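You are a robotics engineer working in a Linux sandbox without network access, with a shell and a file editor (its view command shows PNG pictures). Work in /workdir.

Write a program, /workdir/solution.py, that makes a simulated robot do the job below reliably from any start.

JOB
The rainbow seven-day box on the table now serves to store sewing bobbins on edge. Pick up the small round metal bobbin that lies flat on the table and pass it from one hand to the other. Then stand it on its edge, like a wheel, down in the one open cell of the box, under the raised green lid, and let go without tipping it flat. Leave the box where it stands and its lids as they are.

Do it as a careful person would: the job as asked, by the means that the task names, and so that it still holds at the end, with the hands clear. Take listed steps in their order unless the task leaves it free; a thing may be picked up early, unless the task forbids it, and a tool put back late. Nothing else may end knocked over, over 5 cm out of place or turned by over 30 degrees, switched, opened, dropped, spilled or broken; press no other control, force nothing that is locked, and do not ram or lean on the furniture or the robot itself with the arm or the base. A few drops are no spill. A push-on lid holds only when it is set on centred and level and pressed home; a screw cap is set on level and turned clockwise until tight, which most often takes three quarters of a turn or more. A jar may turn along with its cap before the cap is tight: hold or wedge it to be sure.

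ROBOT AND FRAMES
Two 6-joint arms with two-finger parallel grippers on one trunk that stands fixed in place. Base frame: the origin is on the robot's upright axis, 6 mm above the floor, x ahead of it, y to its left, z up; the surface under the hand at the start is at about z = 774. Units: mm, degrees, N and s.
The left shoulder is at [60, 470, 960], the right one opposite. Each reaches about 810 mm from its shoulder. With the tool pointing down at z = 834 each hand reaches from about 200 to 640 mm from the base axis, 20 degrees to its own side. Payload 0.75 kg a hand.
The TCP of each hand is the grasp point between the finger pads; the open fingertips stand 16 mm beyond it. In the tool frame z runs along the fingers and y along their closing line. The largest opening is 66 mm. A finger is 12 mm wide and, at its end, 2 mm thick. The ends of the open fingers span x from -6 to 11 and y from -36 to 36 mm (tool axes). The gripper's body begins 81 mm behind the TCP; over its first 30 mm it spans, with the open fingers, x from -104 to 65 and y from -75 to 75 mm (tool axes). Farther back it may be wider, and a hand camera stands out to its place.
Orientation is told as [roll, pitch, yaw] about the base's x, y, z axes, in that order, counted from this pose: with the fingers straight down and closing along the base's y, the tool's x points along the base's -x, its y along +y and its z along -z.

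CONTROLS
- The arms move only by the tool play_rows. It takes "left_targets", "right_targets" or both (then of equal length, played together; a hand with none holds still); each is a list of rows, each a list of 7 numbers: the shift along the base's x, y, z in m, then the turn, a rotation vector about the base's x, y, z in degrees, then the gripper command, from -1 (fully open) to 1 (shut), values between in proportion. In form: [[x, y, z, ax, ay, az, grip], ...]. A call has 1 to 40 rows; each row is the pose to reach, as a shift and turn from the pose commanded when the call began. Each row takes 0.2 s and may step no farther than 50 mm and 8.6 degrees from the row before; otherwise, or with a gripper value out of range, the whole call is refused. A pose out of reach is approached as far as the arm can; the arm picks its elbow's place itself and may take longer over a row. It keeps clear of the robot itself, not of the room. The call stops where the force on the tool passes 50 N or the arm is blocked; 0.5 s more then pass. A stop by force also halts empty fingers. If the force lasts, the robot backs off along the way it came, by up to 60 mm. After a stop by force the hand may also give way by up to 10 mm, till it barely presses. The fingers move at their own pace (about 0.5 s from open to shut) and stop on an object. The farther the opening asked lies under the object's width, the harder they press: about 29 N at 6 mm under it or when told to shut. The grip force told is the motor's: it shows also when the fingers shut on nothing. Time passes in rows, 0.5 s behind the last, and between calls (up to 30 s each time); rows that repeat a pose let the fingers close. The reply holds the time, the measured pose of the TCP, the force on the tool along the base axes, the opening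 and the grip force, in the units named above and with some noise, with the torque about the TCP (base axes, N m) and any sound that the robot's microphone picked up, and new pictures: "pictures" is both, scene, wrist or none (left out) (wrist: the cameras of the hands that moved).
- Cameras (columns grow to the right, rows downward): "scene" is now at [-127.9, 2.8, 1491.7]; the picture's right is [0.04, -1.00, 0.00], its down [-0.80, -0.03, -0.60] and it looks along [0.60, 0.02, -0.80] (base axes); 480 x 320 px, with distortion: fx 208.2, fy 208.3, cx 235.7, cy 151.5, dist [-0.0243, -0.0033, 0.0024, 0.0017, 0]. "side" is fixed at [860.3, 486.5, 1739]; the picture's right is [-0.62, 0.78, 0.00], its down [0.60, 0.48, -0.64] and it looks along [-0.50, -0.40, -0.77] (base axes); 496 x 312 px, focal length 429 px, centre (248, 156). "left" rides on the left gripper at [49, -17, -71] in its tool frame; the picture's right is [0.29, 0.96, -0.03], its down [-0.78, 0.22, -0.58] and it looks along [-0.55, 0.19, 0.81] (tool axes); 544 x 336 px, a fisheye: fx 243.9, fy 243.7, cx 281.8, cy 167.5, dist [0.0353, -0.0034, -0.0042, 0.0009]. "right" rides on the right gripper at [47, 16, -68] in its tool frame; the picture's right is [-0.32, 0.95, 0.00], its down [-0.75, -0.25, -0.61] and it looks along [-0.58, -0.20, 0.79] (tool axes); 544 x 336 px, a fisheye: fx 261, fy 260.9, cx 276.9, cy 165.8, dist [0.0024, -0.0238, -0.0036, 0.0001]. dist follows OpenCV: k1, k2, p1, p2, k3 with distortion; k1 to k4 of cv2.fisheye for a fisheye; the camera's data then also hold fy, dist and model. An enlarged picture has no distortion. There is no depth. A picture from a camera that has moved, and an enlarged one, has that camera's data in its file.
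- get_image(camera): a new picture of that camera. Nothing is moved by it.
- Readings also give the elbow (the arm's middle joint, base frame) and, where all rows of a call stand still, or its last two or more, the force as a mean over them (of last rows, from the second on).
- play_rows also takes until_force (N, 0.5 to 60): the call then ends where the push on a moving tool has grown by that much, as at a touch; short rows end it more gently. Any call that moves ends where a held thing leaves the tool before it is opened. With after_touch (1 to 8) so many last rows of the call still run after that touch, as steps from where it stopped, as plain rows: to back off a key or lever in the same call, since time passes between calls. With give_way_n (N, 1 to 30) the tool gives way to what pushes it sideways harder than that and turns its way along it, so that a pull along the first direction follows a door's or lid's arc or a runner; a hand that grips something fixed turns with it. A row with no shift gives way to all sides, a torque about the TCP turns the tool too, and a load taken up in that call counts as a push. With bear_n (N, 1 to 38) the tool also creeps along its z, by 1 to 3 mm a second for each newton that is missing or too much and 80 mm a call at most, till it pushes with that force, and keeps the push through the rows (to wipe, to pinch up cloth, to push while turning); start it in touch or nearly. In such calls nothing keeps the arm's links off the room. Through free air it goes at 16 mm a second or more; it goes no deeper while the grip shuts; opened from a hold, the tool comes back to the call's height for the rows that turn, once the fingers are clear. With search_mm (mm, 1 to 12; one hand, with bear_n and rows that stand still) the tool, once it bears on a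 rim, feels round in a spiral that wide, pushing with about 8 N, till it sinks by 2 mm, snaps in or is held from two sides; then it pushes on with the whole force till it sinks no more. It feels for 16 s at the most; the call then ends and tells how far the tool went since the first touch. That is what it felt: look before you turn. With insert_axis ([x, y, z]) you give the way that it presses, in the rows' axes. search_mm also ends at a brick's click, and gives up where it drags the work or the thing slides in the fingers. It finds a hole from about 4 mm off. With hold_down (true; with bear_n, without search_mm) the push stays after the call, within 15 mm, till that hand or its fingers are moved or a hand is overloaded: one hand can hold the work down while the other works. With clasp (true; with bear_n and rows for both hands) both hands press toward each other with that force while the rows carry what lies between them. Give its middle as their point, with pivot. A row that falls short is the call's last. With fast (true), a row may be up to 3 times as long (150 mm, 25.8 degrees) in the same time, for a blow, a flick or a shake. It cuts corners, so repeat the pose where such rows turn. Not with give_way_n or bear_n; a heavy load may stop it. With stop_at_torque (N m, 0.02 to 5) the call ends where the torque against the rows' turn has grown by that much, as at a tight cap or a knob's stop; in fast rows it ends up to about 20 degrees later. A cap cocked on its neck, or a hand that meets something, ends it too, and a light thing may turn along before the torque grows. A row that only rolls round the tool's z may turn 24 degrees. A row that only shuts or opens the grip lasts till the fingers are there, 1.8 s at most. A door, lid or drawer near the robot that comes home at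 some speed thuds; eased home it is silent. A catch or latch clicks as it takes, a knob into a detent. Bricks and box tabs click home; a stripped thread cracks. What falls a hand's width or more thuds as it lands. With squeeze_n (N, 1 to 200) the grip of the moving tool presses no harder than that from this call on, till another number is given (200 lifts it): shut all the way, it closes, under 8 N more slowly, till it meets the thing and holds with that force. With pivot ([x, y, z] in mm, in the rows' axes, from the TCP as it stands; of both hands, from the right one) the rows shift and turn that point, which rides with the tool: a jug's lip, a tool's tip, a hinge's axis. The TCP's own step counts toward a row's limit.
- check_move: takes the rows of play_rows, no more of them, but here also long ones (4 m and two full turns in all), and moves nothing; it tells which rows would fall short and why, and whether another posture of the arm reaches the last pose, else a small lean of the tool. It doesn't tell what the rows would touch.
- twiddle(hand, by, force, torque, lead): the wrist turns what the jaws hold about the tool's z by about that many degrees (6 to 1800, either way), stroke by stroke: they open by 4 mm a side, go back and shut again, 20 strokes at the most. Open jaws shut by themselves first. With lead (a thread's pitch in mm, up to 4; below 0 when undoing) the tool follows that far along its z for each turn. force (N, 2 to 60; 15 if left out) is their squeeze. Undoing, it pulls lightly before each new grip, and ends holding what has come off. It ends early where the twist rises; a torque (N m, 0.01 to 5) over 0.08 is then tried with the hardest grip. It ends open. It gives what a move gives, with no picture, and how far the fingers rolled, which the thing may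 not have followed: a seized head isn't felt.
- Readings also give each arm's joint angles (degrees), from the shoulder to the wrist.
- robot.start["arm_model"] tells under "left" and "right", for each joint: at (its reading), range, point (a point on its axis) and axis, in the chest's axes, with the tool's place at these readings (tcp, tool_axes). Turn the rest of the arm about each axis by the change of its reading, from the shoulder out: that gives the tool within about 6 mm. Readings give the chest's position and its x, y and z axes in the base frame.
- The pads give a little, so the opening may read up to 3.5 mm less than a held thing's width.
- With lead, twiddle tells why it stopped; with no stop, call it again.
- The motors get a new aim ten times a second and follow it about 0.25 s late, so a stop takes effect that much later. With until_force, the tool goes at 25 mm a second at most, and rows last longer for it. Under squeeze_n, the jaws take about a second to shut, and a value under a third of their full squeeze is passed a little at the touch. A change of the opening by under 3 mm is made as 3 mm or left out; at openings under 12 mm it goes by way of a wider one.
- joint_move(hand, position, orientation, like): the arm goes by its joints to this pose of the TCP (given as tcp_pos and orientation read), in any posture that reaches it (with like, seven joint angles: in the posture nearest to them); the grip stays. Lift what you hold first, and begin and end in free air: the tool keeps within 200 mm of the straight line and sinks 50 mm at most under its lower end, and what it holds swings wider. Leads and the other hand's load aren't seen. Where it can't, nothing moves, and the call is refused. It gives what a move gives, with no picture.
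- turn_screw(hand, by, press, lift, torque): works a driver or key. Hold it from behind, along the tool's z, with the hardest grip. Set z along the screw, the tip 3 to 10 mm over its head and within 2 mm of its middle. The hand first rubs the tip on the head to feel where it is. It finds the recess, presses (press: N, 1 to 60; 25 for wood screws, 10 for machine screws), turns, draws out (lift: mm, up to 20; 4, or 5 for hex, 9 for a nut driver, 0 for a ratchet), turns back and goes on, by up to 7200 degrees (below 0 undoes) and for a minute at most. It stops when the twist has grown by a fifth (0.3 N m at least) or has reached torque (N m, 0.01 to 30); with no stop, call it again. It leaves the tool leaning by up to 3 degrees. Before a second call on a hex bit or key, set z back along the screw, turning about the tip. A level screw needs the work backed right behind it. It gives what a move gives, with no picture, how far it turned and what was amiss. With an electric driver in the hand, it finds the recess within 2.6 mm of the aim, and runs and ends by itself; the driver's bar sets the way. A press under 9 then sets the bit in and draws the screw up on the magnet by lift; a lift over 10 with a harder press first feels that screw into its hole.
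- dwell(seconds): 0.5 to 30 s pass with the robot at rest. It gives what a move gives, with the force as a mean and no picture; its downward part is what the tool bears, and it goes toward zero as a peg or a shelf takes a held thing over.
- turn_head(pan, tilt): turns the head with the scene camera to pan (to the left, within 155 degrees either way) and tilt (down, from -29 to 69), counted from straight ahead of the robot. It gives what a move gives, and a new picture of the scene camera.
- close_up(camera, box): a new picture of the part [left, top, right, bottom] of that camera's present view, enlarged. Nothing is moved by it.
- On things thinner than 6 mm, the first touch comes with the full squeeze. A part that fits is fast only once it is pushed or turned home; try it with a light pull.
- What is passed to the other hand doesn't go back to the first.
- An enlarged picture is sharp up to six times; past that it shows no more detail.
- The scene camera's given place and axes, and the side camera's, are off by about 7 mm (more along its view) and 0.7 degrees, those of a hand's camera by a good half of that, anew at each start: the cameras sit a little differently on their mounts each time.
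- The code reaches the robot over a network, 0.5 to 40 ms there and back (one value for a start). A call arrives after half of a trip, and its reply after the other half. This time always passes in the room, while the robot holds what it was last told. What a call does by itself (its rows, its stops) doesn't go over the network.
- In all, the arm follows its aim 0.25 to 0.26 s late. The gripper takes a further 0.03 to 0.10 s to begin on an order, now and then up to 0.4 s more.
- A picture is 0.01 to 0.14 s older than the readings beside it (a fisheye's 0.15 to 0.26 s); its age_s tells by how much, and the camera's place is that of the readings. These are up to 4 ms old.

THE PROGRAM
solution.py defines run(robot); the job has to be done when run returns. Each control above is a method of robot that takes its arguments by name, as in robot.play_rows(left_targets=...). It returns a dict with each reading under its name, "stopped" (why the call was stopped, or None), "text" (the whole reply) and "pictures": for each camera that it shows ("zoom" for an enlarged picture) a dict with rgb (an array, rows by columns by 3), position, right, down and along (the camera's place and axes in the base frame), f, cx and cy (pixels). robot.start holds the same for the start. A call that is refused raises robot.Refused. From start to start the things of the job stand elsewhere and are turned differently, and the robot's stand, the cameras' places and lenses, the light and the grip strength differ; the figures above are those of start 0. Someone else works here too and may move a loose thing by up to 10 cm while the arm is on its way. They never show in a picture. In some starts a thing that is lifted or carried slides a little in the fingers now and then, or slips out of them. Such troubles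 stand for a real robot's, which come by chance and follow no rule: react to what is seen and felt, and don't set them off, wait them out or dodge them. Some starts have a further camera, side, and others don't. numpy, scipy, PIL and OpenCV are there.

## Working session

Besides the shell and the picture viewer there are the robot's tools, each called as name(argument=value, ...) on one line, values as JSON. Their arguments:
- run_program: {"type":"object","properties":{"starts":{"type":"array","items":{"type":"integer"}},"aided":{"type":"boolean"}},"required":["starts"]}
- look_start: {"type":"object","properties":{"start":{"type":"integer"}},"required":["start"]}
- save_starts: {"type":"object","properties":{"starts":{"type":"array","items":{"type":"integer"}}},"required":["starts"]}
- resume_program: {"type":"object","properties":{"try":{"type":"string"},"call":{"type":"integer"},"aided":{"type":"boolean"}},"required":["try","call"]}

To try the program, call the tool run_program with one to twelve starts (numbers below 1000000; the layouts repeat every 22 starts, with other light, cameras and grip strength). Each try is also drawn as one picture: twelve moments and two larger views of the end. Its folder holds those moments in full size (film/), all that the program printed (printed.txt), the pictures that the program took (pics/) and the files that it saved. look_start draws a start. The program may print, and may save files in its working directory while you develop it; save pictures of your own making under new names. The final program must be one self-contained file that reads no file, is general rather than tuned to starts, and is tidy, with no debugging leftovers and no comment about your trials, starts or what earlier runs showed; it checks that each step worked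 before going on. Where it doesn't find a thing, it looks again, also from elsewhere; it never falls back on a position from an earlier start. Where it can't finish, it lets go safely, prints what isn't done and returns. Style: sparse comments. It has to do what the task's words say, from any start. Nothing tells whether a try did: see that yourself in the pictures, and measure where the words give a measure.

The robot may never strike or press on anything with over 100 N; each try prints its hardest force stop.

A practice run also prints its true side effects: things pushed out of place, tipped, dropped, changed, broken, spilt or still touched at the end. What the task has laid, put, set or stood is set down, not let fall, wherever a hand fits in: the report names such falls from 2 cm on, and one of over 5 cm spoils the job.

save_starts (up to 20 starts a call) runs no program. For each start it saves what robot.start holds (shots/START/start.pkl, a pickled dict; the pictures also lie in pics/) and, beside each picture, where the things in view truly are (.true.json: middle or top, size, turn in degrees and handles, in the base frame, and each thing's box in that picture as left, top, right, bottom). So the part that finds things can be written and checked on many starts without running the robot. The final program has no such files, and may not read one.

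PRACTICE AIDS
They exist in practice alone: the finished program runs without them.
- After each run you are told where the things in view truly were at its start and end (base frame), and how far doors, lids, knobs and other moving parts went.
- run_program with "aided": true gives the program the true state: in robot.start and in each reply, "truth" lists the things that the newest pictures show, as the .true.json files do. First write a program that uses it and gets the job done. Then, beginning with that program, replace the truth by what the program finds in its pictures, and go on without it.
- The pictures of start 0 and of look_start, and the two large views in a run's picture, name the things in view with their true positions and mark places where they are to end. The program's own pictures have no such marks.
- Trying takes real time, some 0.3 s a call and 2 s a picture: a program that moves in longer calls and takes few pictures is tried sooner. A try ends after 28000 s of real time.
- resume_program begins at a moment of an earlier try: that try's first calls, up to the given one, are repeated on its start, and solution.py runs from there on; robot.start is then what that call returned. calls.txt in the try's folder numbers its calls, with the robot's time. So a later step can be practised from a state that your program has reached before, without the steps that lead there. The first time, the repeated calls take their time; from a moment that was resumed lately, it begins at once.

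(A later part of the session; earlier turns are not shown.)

```bash
cd /workdir && cat src/60_job.py
```

```text
# ---------------------------------------------------------------- the job

BODY = np.array(list(itertools.product((-108, -50, 0, 60), (-75, 0, 75), (-96, -130))), float)
CLEAR, CARRY = TABLE + 200, TABLE + 125  # fingertip heights: over all that stands about, and with the bobbin
PASSING = {"left": turn(-45 * X) @ turn(90 * Z) @ TOOL_DOWN, "right": turn(65 * X) @ TOOL_DOWN}
RIM_SEAT = np.array([-2.5, 0.0, -2.8])  # the bobbin's middle in a hand that holds it by the rim


def strain(q):
    """Grows as a posture nears full stretch, a straight wrist or the end of the wrist's roll."""
    return (max(0, 55 - q[2]) / 15) ** 2 + (max(0, 25 - q[4]) / 12) ** 2 + (max(0, abs(q[5]) - 158) / 6) ** 2


def cheapest(options, otherwise):
    if not options:
        raise Trouble(otherwise)
    return min(options, key=lambda option: option[0])


def standing_pose(R, held):
    """The hand's pose in the box's frame with the bobbin on the floor, its play there, and how far it may open."""
    wheel = apply(held, BOBBIN) @ R.T
    down = (-CELL_DEPTH - wheel[:, 2].min()) * Z
    ends = np.array([finger(2 * HALF_WIDTH, side, 50.0) for side in (1, -1)])
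    edges = np.linspace(ends[:, :4], ends[:, 4:], 101).reshape(-1, 3)
    low, high = leeway(np.vstack([wheel, edges @ R.T]) + down)
    opening = min(2 * HALF_WIDTH + 0.75 * (high - low)[np.abs(R[:2, 1]).argmax()], 20)
    return pose(R, down + [*(low + high) / 2, 0]), (high - low) / 2, opening


def taking_pose(giver, held, short):
    """Where the right hand has the bobbin's faces between its tips, so much short of the middle."""
    bobbin = giver @ held
    axis = bobbin[:3, 2] * np.sign(bobbin[:3, 2] @ PASSING["right"][:, 1])
    along = unit(np.cross(giver[:3, 1], axis))
    along *= np.sign(along @ PASSING["right"][:, 2])
    return pose(np.stack([np.cross(axis, along), axis, along], 1), bobbin[:3, 3] - short * along)


class Job:
    def __init__(self, robot):
        self.rig = Rig(robot)
        self.survey = self.box = self.last_place = None
        self.table = TABLE
        self.calibrated = set()
        self.holder = self.held = None  # the hand that has the bobbin, and the bobbin's pose in it
        self.passed = False

    def work(self):
        """Goes on from wherever the bobbin is now."""
        while not self.holder:
            self.look_over_table()
            self.ready_right_camera()
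            hand, bobbin = self.search()
            if self.passed and self.stands_in_cell(hand, bobbin):
                return
            self.pick_up(hand, bobbin)
            if hand == "right" or not lies_flat(bobbin):
                raise Trouble("the bobbin has first to be laid flat where the left hand reaches it")
        if self.holder == "left":
            self.pass_over()
        self.stand_in_cell()

    def regroup(self):
        """After a trouble: draws the hands back, and lays the bobbin down unless it has been passed over."""
        if self.holder and not self.has_width(self.holder, self.grip_width()):
            self.let_go_of_bobbin()
        for hand in sorted(HANDS, key=lambda hand: hand == self.holder):
            self.withdraw(hand)
        if self.holder and self.grip_width() > 2 * HALF_WIDTH:
            self.lay_down()

    def finish(self):
        if self.holder:
            self.lay_down()
        for hand in HANDS:
            self.rig.park(hand, CLEAR)

    def withdraw(self, hand):
        rig = self.rig
        T = rig.hand(hand)
        if T[2, 3] < CLEAR - 30:
            if hand != self.holder:
                rig.jaws(hand, max(rig.opening(hand), 14) + 3)
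            rig.move(hand, *(rig.within_reach(hand, T @ pose(p=-back * Z))
                             for back in (15, 35, max(70, CARRY - T[2, 3]))))

    def grip_width(self):
        return 2 * (HALF_WIDTH if abs(self.held[1, 2]) > 0.7 else RADIUS)

    def has_width(self, hand, width):
        return width - 5 < self.rig.opening(hand) < width + 2

    def let_go_of_bobbin(self):
        self.last_place = np.r_[self.rig.hand(self.holder)[:2, 3], self.table + HALF_WIDTH]
        self.holder = self.held = None

    def check_width(self):
        if not self.has_width(self.holder, self.grip_width()):
            raise Trouble(f"the bobbin is not in the {self.holder} hand")

    # ------------------------------------------------------------ looking

    def look_over_table(self):
        rig = self.rig
        for hand in HANDS:
            if hand != self.holder:
                rig.park(hand, CLEAR if self.survey else None)
        for pan, side in ((4, 60), (-15, -160), (25, 280)):
            rig.turn_head(pan, 50)
            self.survey = Survey(rig.look("scene", np.array([440, side, TABLE]), 370), rig.world("scene"))
            if self.survey.box is not None:
                self.box = self.survey.box
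                return
        raise Trouble("the box is not in sight")

    def calibrate(self, hand):
        mount = self.rig.mounts[hand]  # DEV
        if hand not in self.calibrated and self.rig.calibrate(hand, (12, 48)):
            self.calibrated.add(hand)
            print("calibrated", hand, (inverse(mount) @ self.rig.mounts[hand])[:3, 3])  # DEV

    def ready_right_camera(self):
        if "right" not in self.calibrated:
            over_table = pose(turn(45 * X) @ TOOL_DOWN, self.free_spot() - 40 * Y)
            self.rig.travel("right", self.rig.within_reach("right", over_table), CLEAR)
            self.calibrate("right")
            self.rig.park("right", CLEAR)

    def free_spot(self):
        """A place at carrying height that both hands reach, with bare table all round."""
        spots = level_grid((330, 0), (481, 171), CARRY, 10.0).reshape(-1, 3)
        off_middle = np.linalg.norm(spots[:, :2] - [400, 80], axis=1)
        for spot in spots[np.argsort(0.3 * off_middle - np.minimum(self.survey.room_at(spots), 130))]:
            postures = [self.rig.arms[hand].posture(pose(PASSING[hand], spot)) for hand in HANDS]
            if all(q is not None and strain(q) == 0 for q in postures):
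                return spot
        raise Trouble("there is no place where both hands meet")

    def search(self):
        """The bobbin's pose, and the hand whose camera has seen it."""
        rig = self.rig
        places = [(place, 45) for place in self.survey.specks()]
        print("specks", [(p, self.survey.score[tuple(((p - self.survey.grid[0, 0])[1::-1] / 2.5).astype(int))]) for p, _ in places])  # DEV
        likely = [(place, 120) for place in (self.last_place, self.box[:3, 3] - 10 * Z) if place is not None]
        for place, span in places[:1] + likely + places[1:]:
            for hand in HANDS:
                options = self.grip_attitudes(hand, place, range(0, 360, 10))
                if not options:
                    continue
                R = min(options, key=lambda option: option[0])[1]
                rig.travel(hand, rig.within_reach(hand, pose(R, place - 190 * R[:, 2])), CLEAR)
                self.calibrate(hand)
                rig.jaws(hand, 66)
                view, world = rig.look_past_fingers(hand, place, span + 25), rig.world(hand)
                T, share = find_resting_bobbin(view, world @ pose(p=place), span)
                print("search", hand, (inverse(world) @ T)[:3, 3], (inverse(world) @ T)[:3, 2], share)  # DEV
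                bobbin = levelled(inverse(world) @ T)
                if share > 0.5 and self.grip_attitudes(hand, bobbin[:3, 3], self.grip_headings(bobbin)):
                    return hand, bobbin
                rig.park(hand, CLEAR)
        raise Trouble("the bobbin is nowhere to be seen within reach")

    # ------------------------------------------------------------ picking up and laying down

    @staticmethod
    def grip_headings(bobbin):
        """The directions square to closing lines that meet two flats of the rim."""
        if lies_flat(bobbin):
            return heading(bobbin[:, 0]) + np.arange(0, 360, 30)
        return heading(bobbin[:, 2]) + np.array([0, 180])

    def grip_attitudes(self, hand, place, headings):
        """Costs and attitudes that reach place with the camera over it."""
        arm, options, roll = self.rig.arms[hand], [], self.rig.angles(hand)[5]
        outward = unit((place - arm.points[1]) * [1, 1, 0])
        for yaw, lean in itertools.product(headings, (20, 25, 30)):
            R = turn(yaw * Z) @ turn(-lean * Y) @ turn(180 * Z) @ TOOL_DOWN
            q = arm.posture(pose(R, place))
            if q is not None and q[2] > 28 and arm.solve(pose(R, place - 100 * R[:, 2]), q) is not None:
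                cost = strain(q) + 30 * self.survey.crowding(apply(pose(R, place), BODY))
                options.append((cost - outward @ turn(yaw * Z)[:, 0] + abs(q[5] - roll) / 100 + lean / 8, R))
        return options

    def pick_up(self, hand, bobbin):
        rig = self.rig
        _, R = min(self.grip_attitudes(hand, bobbin[:3, 3], self.grip_headings(bobbin)), key=lambda option: option[0])
        rig.jaws(hand, 42)
        rig.travel(hand, pose(R, bobbin[:3, 3] - 80 * R[:, 2]), rig.hand(hand)[2, 3])
        for back in (None, 25) + (0,) * 5:
            if back is not None:
                rig.settle(hand, pose(R, bobbin[:3, 3] - R @ (RIM_SEAT + back * Z)))
            view, world = rig.look_past_fingers(hand, bobbin[:3, 3], 36), rig.world(hand)
            T, share = find_bobbin(view, world @ levelled(bobbin), 14, [10, 10, 10, 3, 3, 20])
            if share < 0.45:
                raise Trouble("the bobbin is no longer where it was seen")
            bobbin = inverse(world) @ T
            off = bobbin[:3, 3] - apply(rig.hand(hand), RIM_SEAT)
            print("bobbin", bobbin[:3, 3], np.round(share, 2), "off", off, np.round(rig.angles(hand)))  # DEV
            if np.hypot(*off[:2]) < 2.5 and abs(off[2]) < 2.2:
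                break
        if np.linalg.norm(off) > 5:
            raise Trouble("the fingers do not settle round the bobbin")
        self.table = apply(levelled(bobbin), BOBBIN)[:, 2].min()
        self.holder, self.held = hand, inverse(rig.hand(hand)) @ bobbin
        rig.jaws(hand, 0)
        self.check_width()
        T = rig.hand(hand)
        rig.move(hand, shifted(T, 15 * Z), T @ pose(p=-90 * Z))
        self.check_rim_grip()

    def check_rim_grip(self):
        rig, hand = self.rig, self.holder
        self.check_width()
        view, fits = rig.look_past_fingers(hand, rig.hand(hand)[:3, 3], 30), []
        for swing in (0, -25, 25, -50, 50):
            guess = pose(turn(swing * Y) @ self.held[:3, :3], self.held[:3, 3])
            fits.append(find_bobbin(view, rig.mounts[hand] @ guess, 8, [5, 5, 3, 6, 6, 20]))
            if fits[-1][1] > 0.7:
                break
        T, share = max(fits, key=lambda fit: fit[1])
        if share > 0.5:
            self.held = inverse(rig.mounts[hand]) @ T
        print("held", rig.opening(hand), self.held[:3, 3], self.held[:3, 2], share)  # DEV

    def lay_down(self):
        """Sets the bobbin on bare table, as nearly flat as the hand's body allows."""
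        rig, hand = self.rig, self.holder
        place, options = np.r_[self.free_spot()[:2], self.table], []
        for yaw, lean in itertools.product(range(0, 360, 20), range(-30, 26, 5)):
            R = turn(yaw * Z) @ turn(lean * Y) @ TOOL_DOWN
            q = rig.arms[hand].posture(pose(R, place))
            if q is not None:
                cost = strain(q) + 30 * self.survey.crowding(apply(pose(R, place), BODY)) + abs(lean) / 100
                options.append((cost + abs(q[5] - rig.arms[hand].aim[5]) / 200 - 15 * abs(R[2] @ self.held[:3, 2]), R))
        _, R = cheapest(options, "there is no place to lay the bobbin down")
        place[2] -= (apply(self.held, BOBBIN) @ R[2]).min()
        rig.travel(hand, rig.within_reach(hand, pose(R, place + 40 * Z)), CARRY)
        for height in (15, 8, 4, 0, -4):
            rig.settle(hand, pose(R, place + height * Z))
            print("lay", height, rig.hand(hand)[:3, 3] - place)  # DEV
            if height < 15 and rig.hand(hand)[2, 3] > place[2] + height + 3.5:
                break
        rig.jaws(hand, 40)
        self.let_go_of_bobbin()
        self.withdraw(hand)

    # ------------------------------------------------------------ from the left hand to the right

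    def see_hands(self, giver, span):
        """The left hand's pose in terms of the right arm's readings, and whether it was seen."""
        rig = self.rig
        taker = rig.hand("left") @ inverse(giver) @ rig.hand("right")
        ends = np.array([apply(taker, -20 * Z), apply(rig.hand("left"), self.held[:3, 3])])
        views = (rig.look("left", ends.mean(0), np.linalg.norm(ends[0] - ends[1]) / 2 + 18 + span / 2),
                 rig.look("right", apply(giver, -8 * Z), 32 + span))
        between, held, share = fit_hands(views, [rig.mounts[h] for h in HANDS], [rig.opening(h) for h in HANDS],
                                         inverse(rig.hand("right")) @ giver, self.held, span)
        print("hands", share, (rig.hand("right") @ between)[:3, 3] - rig.hand("left")[:3, 3], held[:3, 3], held[:3, 2])  # DEV
        if np.sort(share)[1:].mean() < 0.5:
            return giver, False
        self.held = held
        return rig.hand("right") @ between, True

    def pass_over(self):
        rig = self.rig
        short = min((1.0, 4.0), key=lambda short: self.plan_stand(pose(ON_EDGE, short * Z))[0] + short / 2)
        rig.travel("left", pose(PASSING["left"], self.free_spot()), CARRY)
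        self.check_rim_grip()
        giver = rig.hand("left")
        if abs((giver @ self.held)[:3, 2] @ PASSING["right"][:, 1]) < np.cos(np.radians(28)):
            raise Trouble("the bobbin has swung round in the left hand")
        rig.jaws("right", 34)
        rig.travel("right", taking_pose(giver, self.held, 90), CLEAR)
        goal = taking_pose(giver, self.held, short)
        for back, span in ((55, 35), (26, 8), (12, 5)) + ((0, 5),) * 6:
            rig.settle("right", goal @ pose(p=-back * Z))
            self.check_width()
            giver, seen = self.see_hands(giver, span)
            if not seen:
                raise Trouble("the hands do not see each other")
            better = taking_pose(giver, self.held, short)
            goal = better if back > 20 else pose(goal[:3, :3], better[:3, 3])
            off = (inverse(goal) @ rig.hand("right"))[:3, 3]
            print(" off", off, short, np.round(rig.angles("right")))  # DEV
            if (np.abs(off) < [1.8, 2.0, 1.5]).all():
                break
        if (np.abs(off) > [3.5, 4.0, 3.0]).any():
            raise Trouble("the right fingers do not settle round the bobbin")
        error = giver @ inverse(rig.hand("left"))
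        rig.jaws("right", 0)
        if not self.has_width("right", 2 * HALF_WIDTH):
            raise Trouble("the right hand has not got the bobbin by its faces")
        giver, _ = self.see_hands(error @ rig.hand("left"), 5)
        self.holder, self.held = "right", inverse(rig.hand("right")) @ giver @ self.held
        print("taken", rig.opening("right"), self.held[:3, 3], self.held[:3, 2])  # DEV
        if rig.jaws("left", 50) < 2 * RADIUS + 10:
            raise Trouble("the left hand has not let go")
        rig.move("left", rig.hand("left") @ pose(p=[-8, 0, -25]), rig.hand("left") @ pose(p=[-10, 0, -80]))
        self.check_face_grip()
        self.passed = True

    def check_face_grip(self):
        rig, mount = self.rig, self.rig.mounts["right"]
        self.check_width()
        view, before = rig.look_past_fingers("right", rig.hand("right")[:3, 3], 28, 1), mount @ self.held
        T, share = find_bobbin(view, before, 8, [3, 3, 0.5, 1.5, 1.5, 6])
        slide, sight = T[:3, 3] - before[:3, 3], unit(before[:3, 3])
        sideways = slide - (slide @ sight) * sight
        print("in right", rig.opening("right"), (inverse(mount) @ T)[:3, 3], np.round([np.linalg.norm(sideways), slide @ sight, share], 2))  # DEV
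        # Seen edge on, its distance is told far less well than its direction.
        if share > 0.4 and np.linalg.norm(sideways) > 0.9:
            limit = 2 * np.linalg.norm(sideways)
            self.held = inverse(mount) @ shifted(before, sideways + np.clip(slide @ sight, -limit, limit) * sight)

    # ------------------------------------------------------------ into the cell

    def plan_stand(self, held):
        """The cost and the attitude, in the box's frame, of the easiest way to stand the bobbin in the cell."""
        arm, options, best = self.rig.arms["right"], [], (np.inf, None)
        for yaw, lean, cant in itertools.product((0, 90, 180, 270), range(-30, 31, 5), range(-15, 16, 3)):
            T, play, opening = standing_pose(turn(yaw * Z) @ turn(cant * X) @ turn(lean * Y) @ TOOL_DOWN, held)
            eye = (T @ inverse(self.rig.mounts["right"]))[:3, 3]
            sight = 8 * max(0, (eye[1] - CELL_HALF[1]) / eye[2] - 0.25) + 0.3 * (eye[0] < 0)
            tight = np.sum(np.maximum(2.5 - play, 0) ** 2) + (max(0, 17 - opening) / 2) ** 2
            options.append((tight + sight + (cant / 9) ** 2 + (lean / 25) ** 2, T))
        for cost, T in sorted(options, key=lambda option: option[0]):
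            q = arm.posture(self.box @ T) if cost < best[0] else None
            if q is not None and arm.solve(shifted(self.box @ T, 50 * Z), q) is not None:
                cost += strain(q) + abs(q[5] - arm.aim[5]) / 500
                best = min(best, (cost, T[:3, :3]), key=lambda option: option[0])
        if best[1] is None:
            raise Trouble("the right hand cannot reach into the cell")
        return best

    def see_box(self, hand, anew):
        rig, box = self.rig, self.box
        view, world = rig.look_past_fingers(hand, box[:3, 3], 150 if anew else 70), rig.world(hand)
        if self.holder:
            view = view.behind(apply(rig.mounts[hand] @ self.held, BOBBIN))
        if anew:
            box, _ = spot_box(view, world, level_grid(box[:3, 3] - 160, box[:3, 3] + 160, box[2, 3], 2.0))
            T, share = fit_box(view, world @ box, [20, 20, 20, 3, 3, 8], (6, 5, 4, 3, 2, 1.5, 1, 1))
        else:
            T, share = fit_box(view, world @ box, [5, 5, 5, 0.5, 0.5, 2], (4, 3, 2, 1.5, 1, 1))
        print("box", (inverse(world) @ T)[:3, 3], (inverse(world) @ T)[:3, 2], np.round([heading((inverse(world) @ T)[:3, 0]), share], 2))  # DEV
        if share > 0.45:
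            self.box = inverse(world) @ T
        return share > 0.45

    def go_over_cell(self, height):
        cost, R = self.plan_stand(self.held)
        print("plan", np.round(cost, 2), R[:, 0], R[:, 2], standing_pose(R, self.held)[1:])  # DEV
        over = self.rig.within_reach("right", shifted(self.box @ pose(R), height * Z))
        self.rig.travel("right", over, CARRY)
        self.check_width()
        return R

    def find_cell(self):
        for height in (100, 180):
            self.go_over_cell(height)
            if self.see_box("right", anew=True):
                return
        aside = pose(turn(25 * X) @ TOOL_DOWN, [270, -60, CARRY - 30])
        self.rig.travel("right", aside, CARRY)
        self.look_over_table()
        raise Trouble("the box was not where it had been seen")

    def lower_to(self, R, height):
        """Takes the bobbin so high over the cell's floor; gives how far off it is seen, and its play."""
        rig = self.rig
        rig.settle("right", self.box @ shifted(standing_pose(R, self.held)[0], height * Z))
        self.check_face_grip() if height > CELL_DEPTH else self.check_width()
        if not self.see_box("right", anew=False) and height > CELL_DEPTH:
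            raise Trouble("the box is no longer where it was seen")
        stand, play, _ = standing_pose(R, self.held)
        off = (inverse(self.box) @ rig.hand("right"))[:3, 3] - stand[:3, 3]
        print(" off", off, play, np.round(rig.angles("right")))  # DEV
        return off, play

    def stand_in_cell(self):
        rig = self.rig
        rig.park("left", CLEAR)
        self.find_cell()
        self.check_face_grip()
        R = self.go_over_cell(65)
        if not self.see_box("right", anew=False):
            raise Trouble("the box is no longer where it was seen")
        for height in (45, 32, 29, 27, 26):
            off, play = self.lower_to(R, height)
            if height < 45 and (np.abs(off[:2]) < np.maximum(0.6 * play, 1.0)).all():
                break
        for height in (15, 7, 0.5, -0.5, -1.5):
            if off[2] > RADIUS and (np.abs(off[:2]) > play + 2).any():
                raise Trouble("the bobbin does not line up with the cell")
            off, play = self.lower_to(R, height)
            if off[2] < 2:
                break
        if off[2] > 5:
            raise Trouble("the bobbin does not go down to the cell's floor")
        bobbin = inverse(self.box) @ rig.hand("right") @ self.held  # DEV
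        print("release", bobbin[:3, 3], bobbin[:3, 2])  # DEV
        rig.jaws("right", max(standing_pose(R, self.held)[2], rig.opening("right") + 3.2))
        self.let_go_of_bobbin()
        T = rig.hand("right")
        rig.move("right", shifted(T, 12 * self.box[:3, 2]), shifted(T, 30 * self.box[:3, 2]),
                 rig.within_reach("right", shifted(T, 95 * Z)), step=8.0)
        rig.jaws("right", 66)
        middle = apply(self.box, (RADIUS - CELL_DEPTH) * Z)
        view, world = rig.look_past_fingers("right", middle, 36), rig.world("right")
        T, share = find_resting_bobbin(view, world @ pose(self.box[:3, :3], middle), 14)
        print("check", (inverse(world @ self.box) @ T)[:3, 3], (inverse(world @ self.box) @ T)[:3, 2], share)  # DEV
        if share < 0.4 or not self.stands_in_cell("right", inverse(world) @ T):
            raise Trouble("the bobbin is not seen standing in the cell")

    def stands_in_cell(self, hand, bobbin):
        if lies_flat(bobbin) or np.linalg.norm(bobbin[:3, 3] - self.box[:3, 3]) > 60:
            return False
        self.see_box(hand, anew=True)
        place = apply(inverse(self.box), bobbin[:3, 3])
        print("stands", place)  # DEV
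        return (np.abs(place[:2]) < CELL_HALF - 3).all() and place[2] < 0


def run(robot):
    job, left_undone = Job(robot), None
    for _ in range(8):
        try:
            if left_undone:
                print(f"Going on after a trouble: {left_undone}.")
                job.regroup()
            job.work()
            left_undone = None
            break
        except (Trouble, robot.Refused) as trouble:
            left_undone = trouble
    try:
        if left_undone:
            job.regroup()
        job.finish()
    except (Trouble, robot.Refused) as trouble:
        print(f"The hands could not be put away: {trouble}.")
    if left_undone:
        print(f"Not done: the bobbin has not been stood in the open cell, because {left_undone}.")
    else:
        print("The bobbin was passed from the left hand to the right and stands on its edge in the open cell.")
```

```bash
cd /workdir && cat src/10_geo.py src/40_rig.py src/50_survey.py
```

```text
import itertools

import cv2
import numpy as np
from scipy.spatial.transform import Rotation

X, Y, Z = np.eye(3)
HANDS = ("left", "right")
TOOL_DOWN = np.diag([-1.0, 1.0, -1.0])
TIP = np.array([4.5, 0.0, 14.6])  # from the TCP; a hand's frame has its origin between the fingertips


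class Trouble(Exception):
    """A step did not work."""


# ---------------------------------------------------------------- geometry

def unit(v):
    return v / (np.linalg.norm(v, axis=-1, keepdims=True) + 1e-12)


def turn(degrees):
    return cv2.Rodrigues(np.radians(np.asarray(degrees, float)))[0]


def turn_of(R):
    return Rotation.from_matrix(R).as_rotvec(degrees=True)


def pose(R=np.eye(3), p=(0, 0, 0)):
    T = np.eye(4)
    T[:3, :3], T[:3, 3] = R, p
    return T


def inverse(T):
    return pose(T[:3, :3].T, -T[:3, :3].T @ T[:3, 3])


def apply(T, points):
    return points @ T[:3, :3].T + T[:3, 3]


def nudged(T, x):
    """T shifted by x[:3] and turned by x[3:6], both in its own axes."""
    return T @ pose(turn(x[3:6]), x[:3])


def shifted(T, d):
    return pose(T[:3, :3], T[:3, 3] + d)


def heading(v):
    return np.degrees(np.arctan2(v[1], v[0]))


def read_hand(reply, hand):
    R = Rotation.from_euler("xyz", reply[hand + "_orientation"], degrees=True).as_matrix() @ TOOL_DOWN
    return pose(R, np.array(reply[hand + "_tcp_pos"]) + R @ TIP)


def read_camera(picture):
    axes = np.array([picture["right"], picture["down"], picture["along"]]).T
    return pose(Rotation.from_matrix(axes).as_matrix(), picture["position"])


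# ---------------------------------------------------------------- the robot

JOINTS = [0, 1, 3, 4, 5, 6]  # waist, shoulder, elbow, forearm roll, wrist pitch, wrist roll


class Arm:
    """Kinematics in degrees and mm, and what the arm was last told."""

    def __init__(self, model, chest):
        self.at, self.range = np.array(model["at"])[JOINTS], np.array(model["range"])[JOINTS]
        self.points = apply(chest, np.array(model["point"])[JOINTS])
        self.axes = unit(np.array(model["axis"])[JOINTS]) @ chest[:3, :3].T
        R = Rotation.from_matrix(np.array(model["tool_axes"]).T).as_matrix()
        self.rest = chest @ pose(R, model["tcp"] + R @ TIP)
        self.aim = self.at.copy()
        self.grip = -1.0

    def forward(self, q):
        """The hand's pose, and its shift and turn for a radian of each joint."""
        T, axes, points = np.eye(4), [], []
        for axis, point, angle in zip(self.axes, self.points, q - self.at):
            axes.append(T[:3, :3] @ axis)
            points.append(apply(T, point))
            R = turn(axis * angle)
            T = T @ pose(R, point - R @ point)
        T = T @ self.rest
        return T, np.vstack([np.cross(axes, T[:3, 3] - points).T, np.transpose(axes)])

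    def solve(self, goal, q):
        """The joint angles near q that reach goal, or None."""
        scale = np.array([1, 1, 1, 200, 200, 200])
        for _ in range(30):
            T, J = self.forward(q)
            miss = scale * np.r_[goal[:3, 3] - T[:3, 3], np.radians(turn_of(goal[:3, :3] @ T[:3, :3].T))]
            if np.abs(miss).max() < 0.02:
                within = (q > self.range[:, 0] + 3).all() and (q < self.range[:, 1] - 3).all()
                return q if within and q[2] > 18 and q[4] > 5 else None
            J = J * scale[:, None]
            step = np.degrees(np.linalg.solve(J.T @ J + np.eye(6), J.T @ miss))
            q = q + step * min(1, 25 / np.abs(step).max())
        return None

    def posture(self, goal):
        """The elbow-up joint angles that reach goal, or None."""
        wrist = apply(goal @ inverse(self.rest), self.points[4]) - self.points[1]
        if np.linalg.norm(wrist) > 605:
            return None
        q = np.array([heading(wrist) * np.sign(self.axes[0, 2]), 30, 70, 0, 70, 0])
        R = self.forward(q)[0][:3, :3]
        twist = R.T @ goal[:3, :3]
        roll = np.degrees(np.arctan2(twist[1, 0] - twist[0, 1], twist[0, 0] + twist[1, 1]))
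        roll *= np.sign(self.axes[5] @ self.rest[:3, 2])
        for q[5] in (roll, roll - 360 * np.sign(roll)):
            found = self.solve(goal, q)
            if found is not None:
                return found
        return None

    def lag(self, q):
        """Command minus angle of each joint while it turns backward, and while it turns forward."""
        T, J = self.forward(q)
        lever = (np.cross(J[3:].T, T[:3, 2])[:, 2] * 130 - J[2]) / 100
        free = np.array([[-0.15, -0.06, -1.28, -0.12, -0.28, -0.21], [0.15, 0.62, -0.35, 0.08, 0.25, 0.21]])
        loaded = np.array([[0, -0.52, 0.16, -0.8, -0.3, 0], [0, -0.18, 0.15, -1.0, -0.5, 0]])
        return free + loaded * lever


class Rig:
    """Moves, grips and looks. World poses are those that the readings imply."""

    def __init__(self, robot):
        self.robot = robot
        self.now = start = robot.start
        chest = pose(np.array(start["chest axes"]).T, start["chest position"])
        self.arms = {hand: Arm(start["arm_model"][hand], chest) for hand in HANDS}
        self.lenses = dict(start["pictures"])
        self.mounts = {hand: inverse(read_camera(self.lenses[hand])) @ read_hand(start, hand) for hand in HANDS}

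    def hand(self, hand):
        return read_hand(self.now, hand)

    def opening(self, hand):
        return self.now[hand + "_opening"]

    def angles(self, hand):
        read = np.array(self.now[hand + "_joint angles"])[JOINTS]
        exact = self.arms[hand].solve(self.hand(hand), read)
        return read if exact is None else exact

    def world(self, camera):
        """From the base frame to the camera's."""
        if camera in HANDS:
            return self.mounts[camera] @ inverse(self.hand(camera))
        return inverse(read_camera(self.lenses[camera]))

    def play(self, hand, aims):
        arm = self.arms[hand]
        for first in range(0, len(aims), 20):
            part = aims[first:first + 20]
            start, *path = (arm.forward(q)[0] @ pose(p=-TIP) for q in [arm.aim] + part)
            rows = [[*(T[:3, 3] - start[:3, 3]) / 1000, *turn_of(T[:3, :3] @ start[:3, :3].T), arm.grip] for T in path]
            self.now = self.robot.play_rows(**{hand + "_targets": np.array(rows).tolist()})
            arm.aim = part[-1]
            if self.now["stopped"]:
                arm.aim = self.angles(hand)
                raise Trouble(f"the {hand} arm stopped: {self.now['stopped']}")

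    def move_joints(self, hand, *ways, step=30.0):
        """Goes through the joint angles given, leading each joint by its friction."""
        arm = self.arms[hand]
        q, aims = self.angles(hand), [self.arms[hand].aim]
        lead = arm.aim - q
        for goal in ways:
            low, high = arm.lag(goal)
            change, ease = goal - q, 0.2 * (high - low)
            lead = np.where(change > 0.04, high, np.where(change < -0.04, low, np.clip(lead, low + ease, high - ease)))
            for aim, longest in ((q + lead, 35.0), (goal + lead, step)):
                begin = aims[-1]
                rates = [arm.forward(begin + s * (aim - begin))[1] @ np.radians(aim - begin) for s in (0, 0.5, 1)]
                count = int(max(max(np.linalg.norm(r[:3]) / longest, np.linalg.norm(r[3:]) / 0.13) for r in rates)) + 1
                aims += list(np.linspace(begin, aim, count + 1)[1:])
            q = goal
        self.play(hand, aims[1:] + aims[-1:])

    def move(self, hand, *goals, step=12.0):
        """Goes by short, nearly straight ways through the poses given."""
        ways = [self.angles(hand)]
        for goal in goals:
            ways.append(self.arms[hand].solve(goal, ways[-1]))
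            if ways[-1] is None:
                raise Trouble(f"the {hand} hand cannot reach {np.round(goal[:3, 3])}")
        self.move_joints(hand, *ways[1:], step=step)

    def settle(self, hand, goal):
        """Goes to goal so that the shoulder, whose friction is great, ends on its way down."""
        q = self.arms[hand].solve(goal, self.angles(hand))
        if q is not None and q[1] < self.angles(hand)[1] - 0.04:
            self.move(hand, shifted(goal, 6 * Z), goal, step=6.0)
        else:
            self.move(hand, goal, step=6.0)

    def travel(self, hand, goal, floor):
        """Goes a long way, with the fingertips above floor until they are over goal."""
        arm, begin = self.arms[hand], self.angles(hand)
        end = arm.posture(goal)
        if end is None:
            raise Trouble(f"the {hand} hand cannot reach {np.round(goal[:3, 3])}")
        start, ways = self.hand(hand)[:3, 3], []
        for s in np.linspace(0, 1, 6):
            q = begin + s * (end - begin)
            place = start + s * (goal[:3, 3] - start)
            place[2] = max(place[2], floor)
            raised = arm.solve(pose(arm.forward(q)[0][:3, :3], place), q)
            if raised is None:
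                T, J = arm.forward(q)
                raised = q + np.eye(6)[1] * np.degrees((place[2] - T[2, 3]) / J[2, 1])
            ways.append(raised)
        self.move_joints(hand, *ways, end)

    def within_reach(self, hand, goal):
        """goal, drawn in toward the shoulder as far as the arm needs."""
        arm = self.arms[hand]
        inward = unit((arm.points[1] - goal[:3, 3]) * [1, 1, 0])
        for back in range(0, 150, 10):
            q = arm.posture(shifted(goal, back * inward))
            if q is not None and q[2] > 28:
                return shifted(goal, back * inward)
        return goal

    def park(self, hand, floor=None):
        """Takes the hand out of the head's view; the joint move also makes its commanded pose known."""
        arm = self.arms[hand]
        shoulder = arm.points[1]
        goal = pose(TOOL_DOWN, shoulder + [200, -0.1 * shoulder[1], 40])
        q = arm.posture(goal)
        if np.array_equal(q, arm.aim):
            return
        if floor is not None:
            self.travel(hand, goal, floor)
        try:
            self.now = self.robot.joint_move(hand=hand, position=apply(goal, -TIP).tolist(), orientation=[0, 0, 0],
                                             like=np.insert(q, 2, 0).tolist())
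            arm.aim = self.angles(hand) if self.now["stopped"] else q
        except self.robot.Refused:
            self.travel(hand, goal, self.hand(hand)[2, 3])

    def jaws(self, hand, opening):
        arm = self.arms[hand]
        arm.grip = float(np.clip(1 - opening / 33, -1, 1))
        self.play(hand, [arm.aim] * 2)
        return self.opening(hand)

    def turn_head(self, pan, tilt):
        self.now = self.robot.turn_head(pan=pan, tilt=tilt)
        self.lenses["scene"] = self.now["pictures"]["scene"]

    def look(self, camera, point, radius):
        """An enlarged view of what lies within radius of a point of the base frame."""
        lens, local = self.lenses[camera], apply(self.world(camera), point)
        off_axis = np.arctan2(np.hypot(*local[:2]), local[2])
        out = off_axis if lens.get("model") == "fisheye" else np.tan(off_axis)
        size = np.array(np.shape(lens["rgb"])[1::-1])
        half = np.clip(lens["f"] * np.arctan2(radius, np.linalg.norm(local)), 20, size.min() / 2 - 10)
        middle = np.clip([lens["cx"], lens["cy"]] + lens["f"] * out * unit(local[:2]), half, size - half)
        box = np.rint(np.r_[middle - half, middle + half]).astype(int).tolist()
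        return View(self.robot.close_up(camera=camera, box=box)["pictures"]["zoom"])

    def look_past_fingers(self, hand, point, radius, count=2):
        return self.look(hand, point, radius).behind(*fingers(self.mounts[hand], self.opening(hand))[:count])

    def calibrate(self, hand, openings):
        """Finds from the fingers' outlines where the hand truly is for its camera."""
        outlines, mount = [], self.mounts[hand]
        for opening in openings:
            opening = self.jaws(hand, opening)
            outlines.append(FingersOutline(self.look(hand, self.hand(hand)[:3, 3], opening / 2 + 16), opening))
        shifts = np.array(list(itertools.product(np.arange(-12.0, 13, 2), repeat=3)))
        score = sum(outline.match(mount, shifts @ mount[:3, :3].T, 2.0) for outline in outlines)
        fits = [fit_outlines(outlines, lambda x: [nudged(mount, x)] * len(outlines), [6, 6, 6, 0.4, 0.4, 0.4],
                             (3, 2, 1.3, 0.8, 0.6), [*shift, 0, 0, 0]) for shift in peaks(shifts, score, 3, 5)]
        x, share, _ = max(fits, key=lambda fit: fit[1].mean())
        if share.mean() > 0.5:
            self.mounts[hand] = nudged(mount, x)
        return share.mean() > 0.5



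# ---------------------------------------------------------------- the table, seen from the head

TABLE = 774.0  # nominal; gripping and setting down go by the hands' cameras


def lab(rgb):
    return cv2.cvtColor(rgb.astype(np.float32) / 255, cv2.COLOR_RGB2Lab)


class Survey:
    CELL = 2.5

    def __init__(self, view, world):
        self.eye = inverse(world)[:3, 3]
        self.grid = level_grid((150, -520), (860, 620), TABLE + HALF_WIDTH, self.CELL)
        pixels = view.project(apply(world, self.grid))
        self.rgb, self.shown = view.colour(pixels), view.shows(pixels)
        box, plain = spot_box(view, world, self.grid + (BOX_HEIGHT - HALF_WIDTH) * Z)
        self.box = box if plain > 0.22 else None
        self.bare = self.find_bare()
        self.room = cv2.distanceTransform(self.bare, cv2.DIST_L2, 5) * self.CELL

    def find_bare(self):
        """Where the colour is that of a smoothly lit table top; specks are filled in."""
        colour = lab(cv2.GaussianBlur(self.rgb, (0, 0), 1.5))
        x, y = (self.grid[..., 0] - 450) / 300, self.grid[..., 1] / 300
        terms = np.stack([np.ones_like(x), x, y, x * x, x * y, y * y], -1)
        middle = self.shown & (np.abs(x) < 0.6) & (np.abs(y) < 1)
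        bare = self.shown & (np.linalg.norm(colour - np.median(colour[middle], 0), axis=-1) < 12)
        for limit in (11, 11, 11, 14):
            smooth = terms @ np.linalg.lstsq(terms[bare][::7], colour[bare][::7], rcond=None)[0]
            bare = self.shown & (np.linalg.norm((colour - smooth) * [1, 0.7, 0.7], axis=-1) < limit)
        _, labels, stats, _ = cv2.connectedComponentsWithStats((~bare).astype(np.uint8))
        bare |= (stats[:, 2:4].max(1) * self.CELL < 45)[labels]
        bare = cv2.morphologyEx(bare.astype(np.uint8), cv2.MORPH_OPEN, disc(5))
        _, labels, stats, _ = cv2.connectedComponentsWithStats(bare)
        stats[0] = 0
        return bare * (labels == stats[:, cv2.CC_STAT_AREA].argmax())

    def specks(self):
        """Places of small things that stand alone on the table, the plainest first."""
        odd = np.linalg.norm(lab(self.rgb) - lab(cv2.medianBlur(self.rgb.astype(np.uint8), 31)), axis=-1)
        radius = np.hypot(*np.mgrid[-14:15, -14:15]) * self.CELL
        core, ring = radius < 11, (radius > 22) & (radius < 34)
        core = cv2.filter2D(np.minimum(odd, 40), -1, core / core.sum())
        ring = np.sqrt(np.abs(cv2.filter2D(odd ** 2, -1, ring / ring.sum())))
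        score = core / (ring + 3) * (cv2.dilate(self.bare, disc(8)) > 0) * self.shown
        self.score = score  # DEV
        return peaks(self.grid[score > 1.5], score[score > 1.5], 3, 40) if score.max() > 1.5 else []

    def room_at(self, points):
        """How far points are, in plan, from anything that is not bare table."""
        at = np.rint((points - self.grid[0, 0])[..., :2] / self.CELL).astype(int)
        col, row = np.moveaxis(np.clip(at, 0, np.array(self.room.shape[::-1]) - 1), -1, 0)
        return self.room[row, col]

    def crowding(self, points):
        """Grows as points come near something both in plan and in the picture."""
        eye = self.eye
        beyond = eye + (points - eye) * ((TABLE - eye[2]) / (points[:, 2] - eye[2]))[:, None]
        return np.mean(np.clip(1 - self.room_at(points) / 60, 0, 1) * np.clip(1 - self.room_at(beyond) / 30, 0, 1))
```

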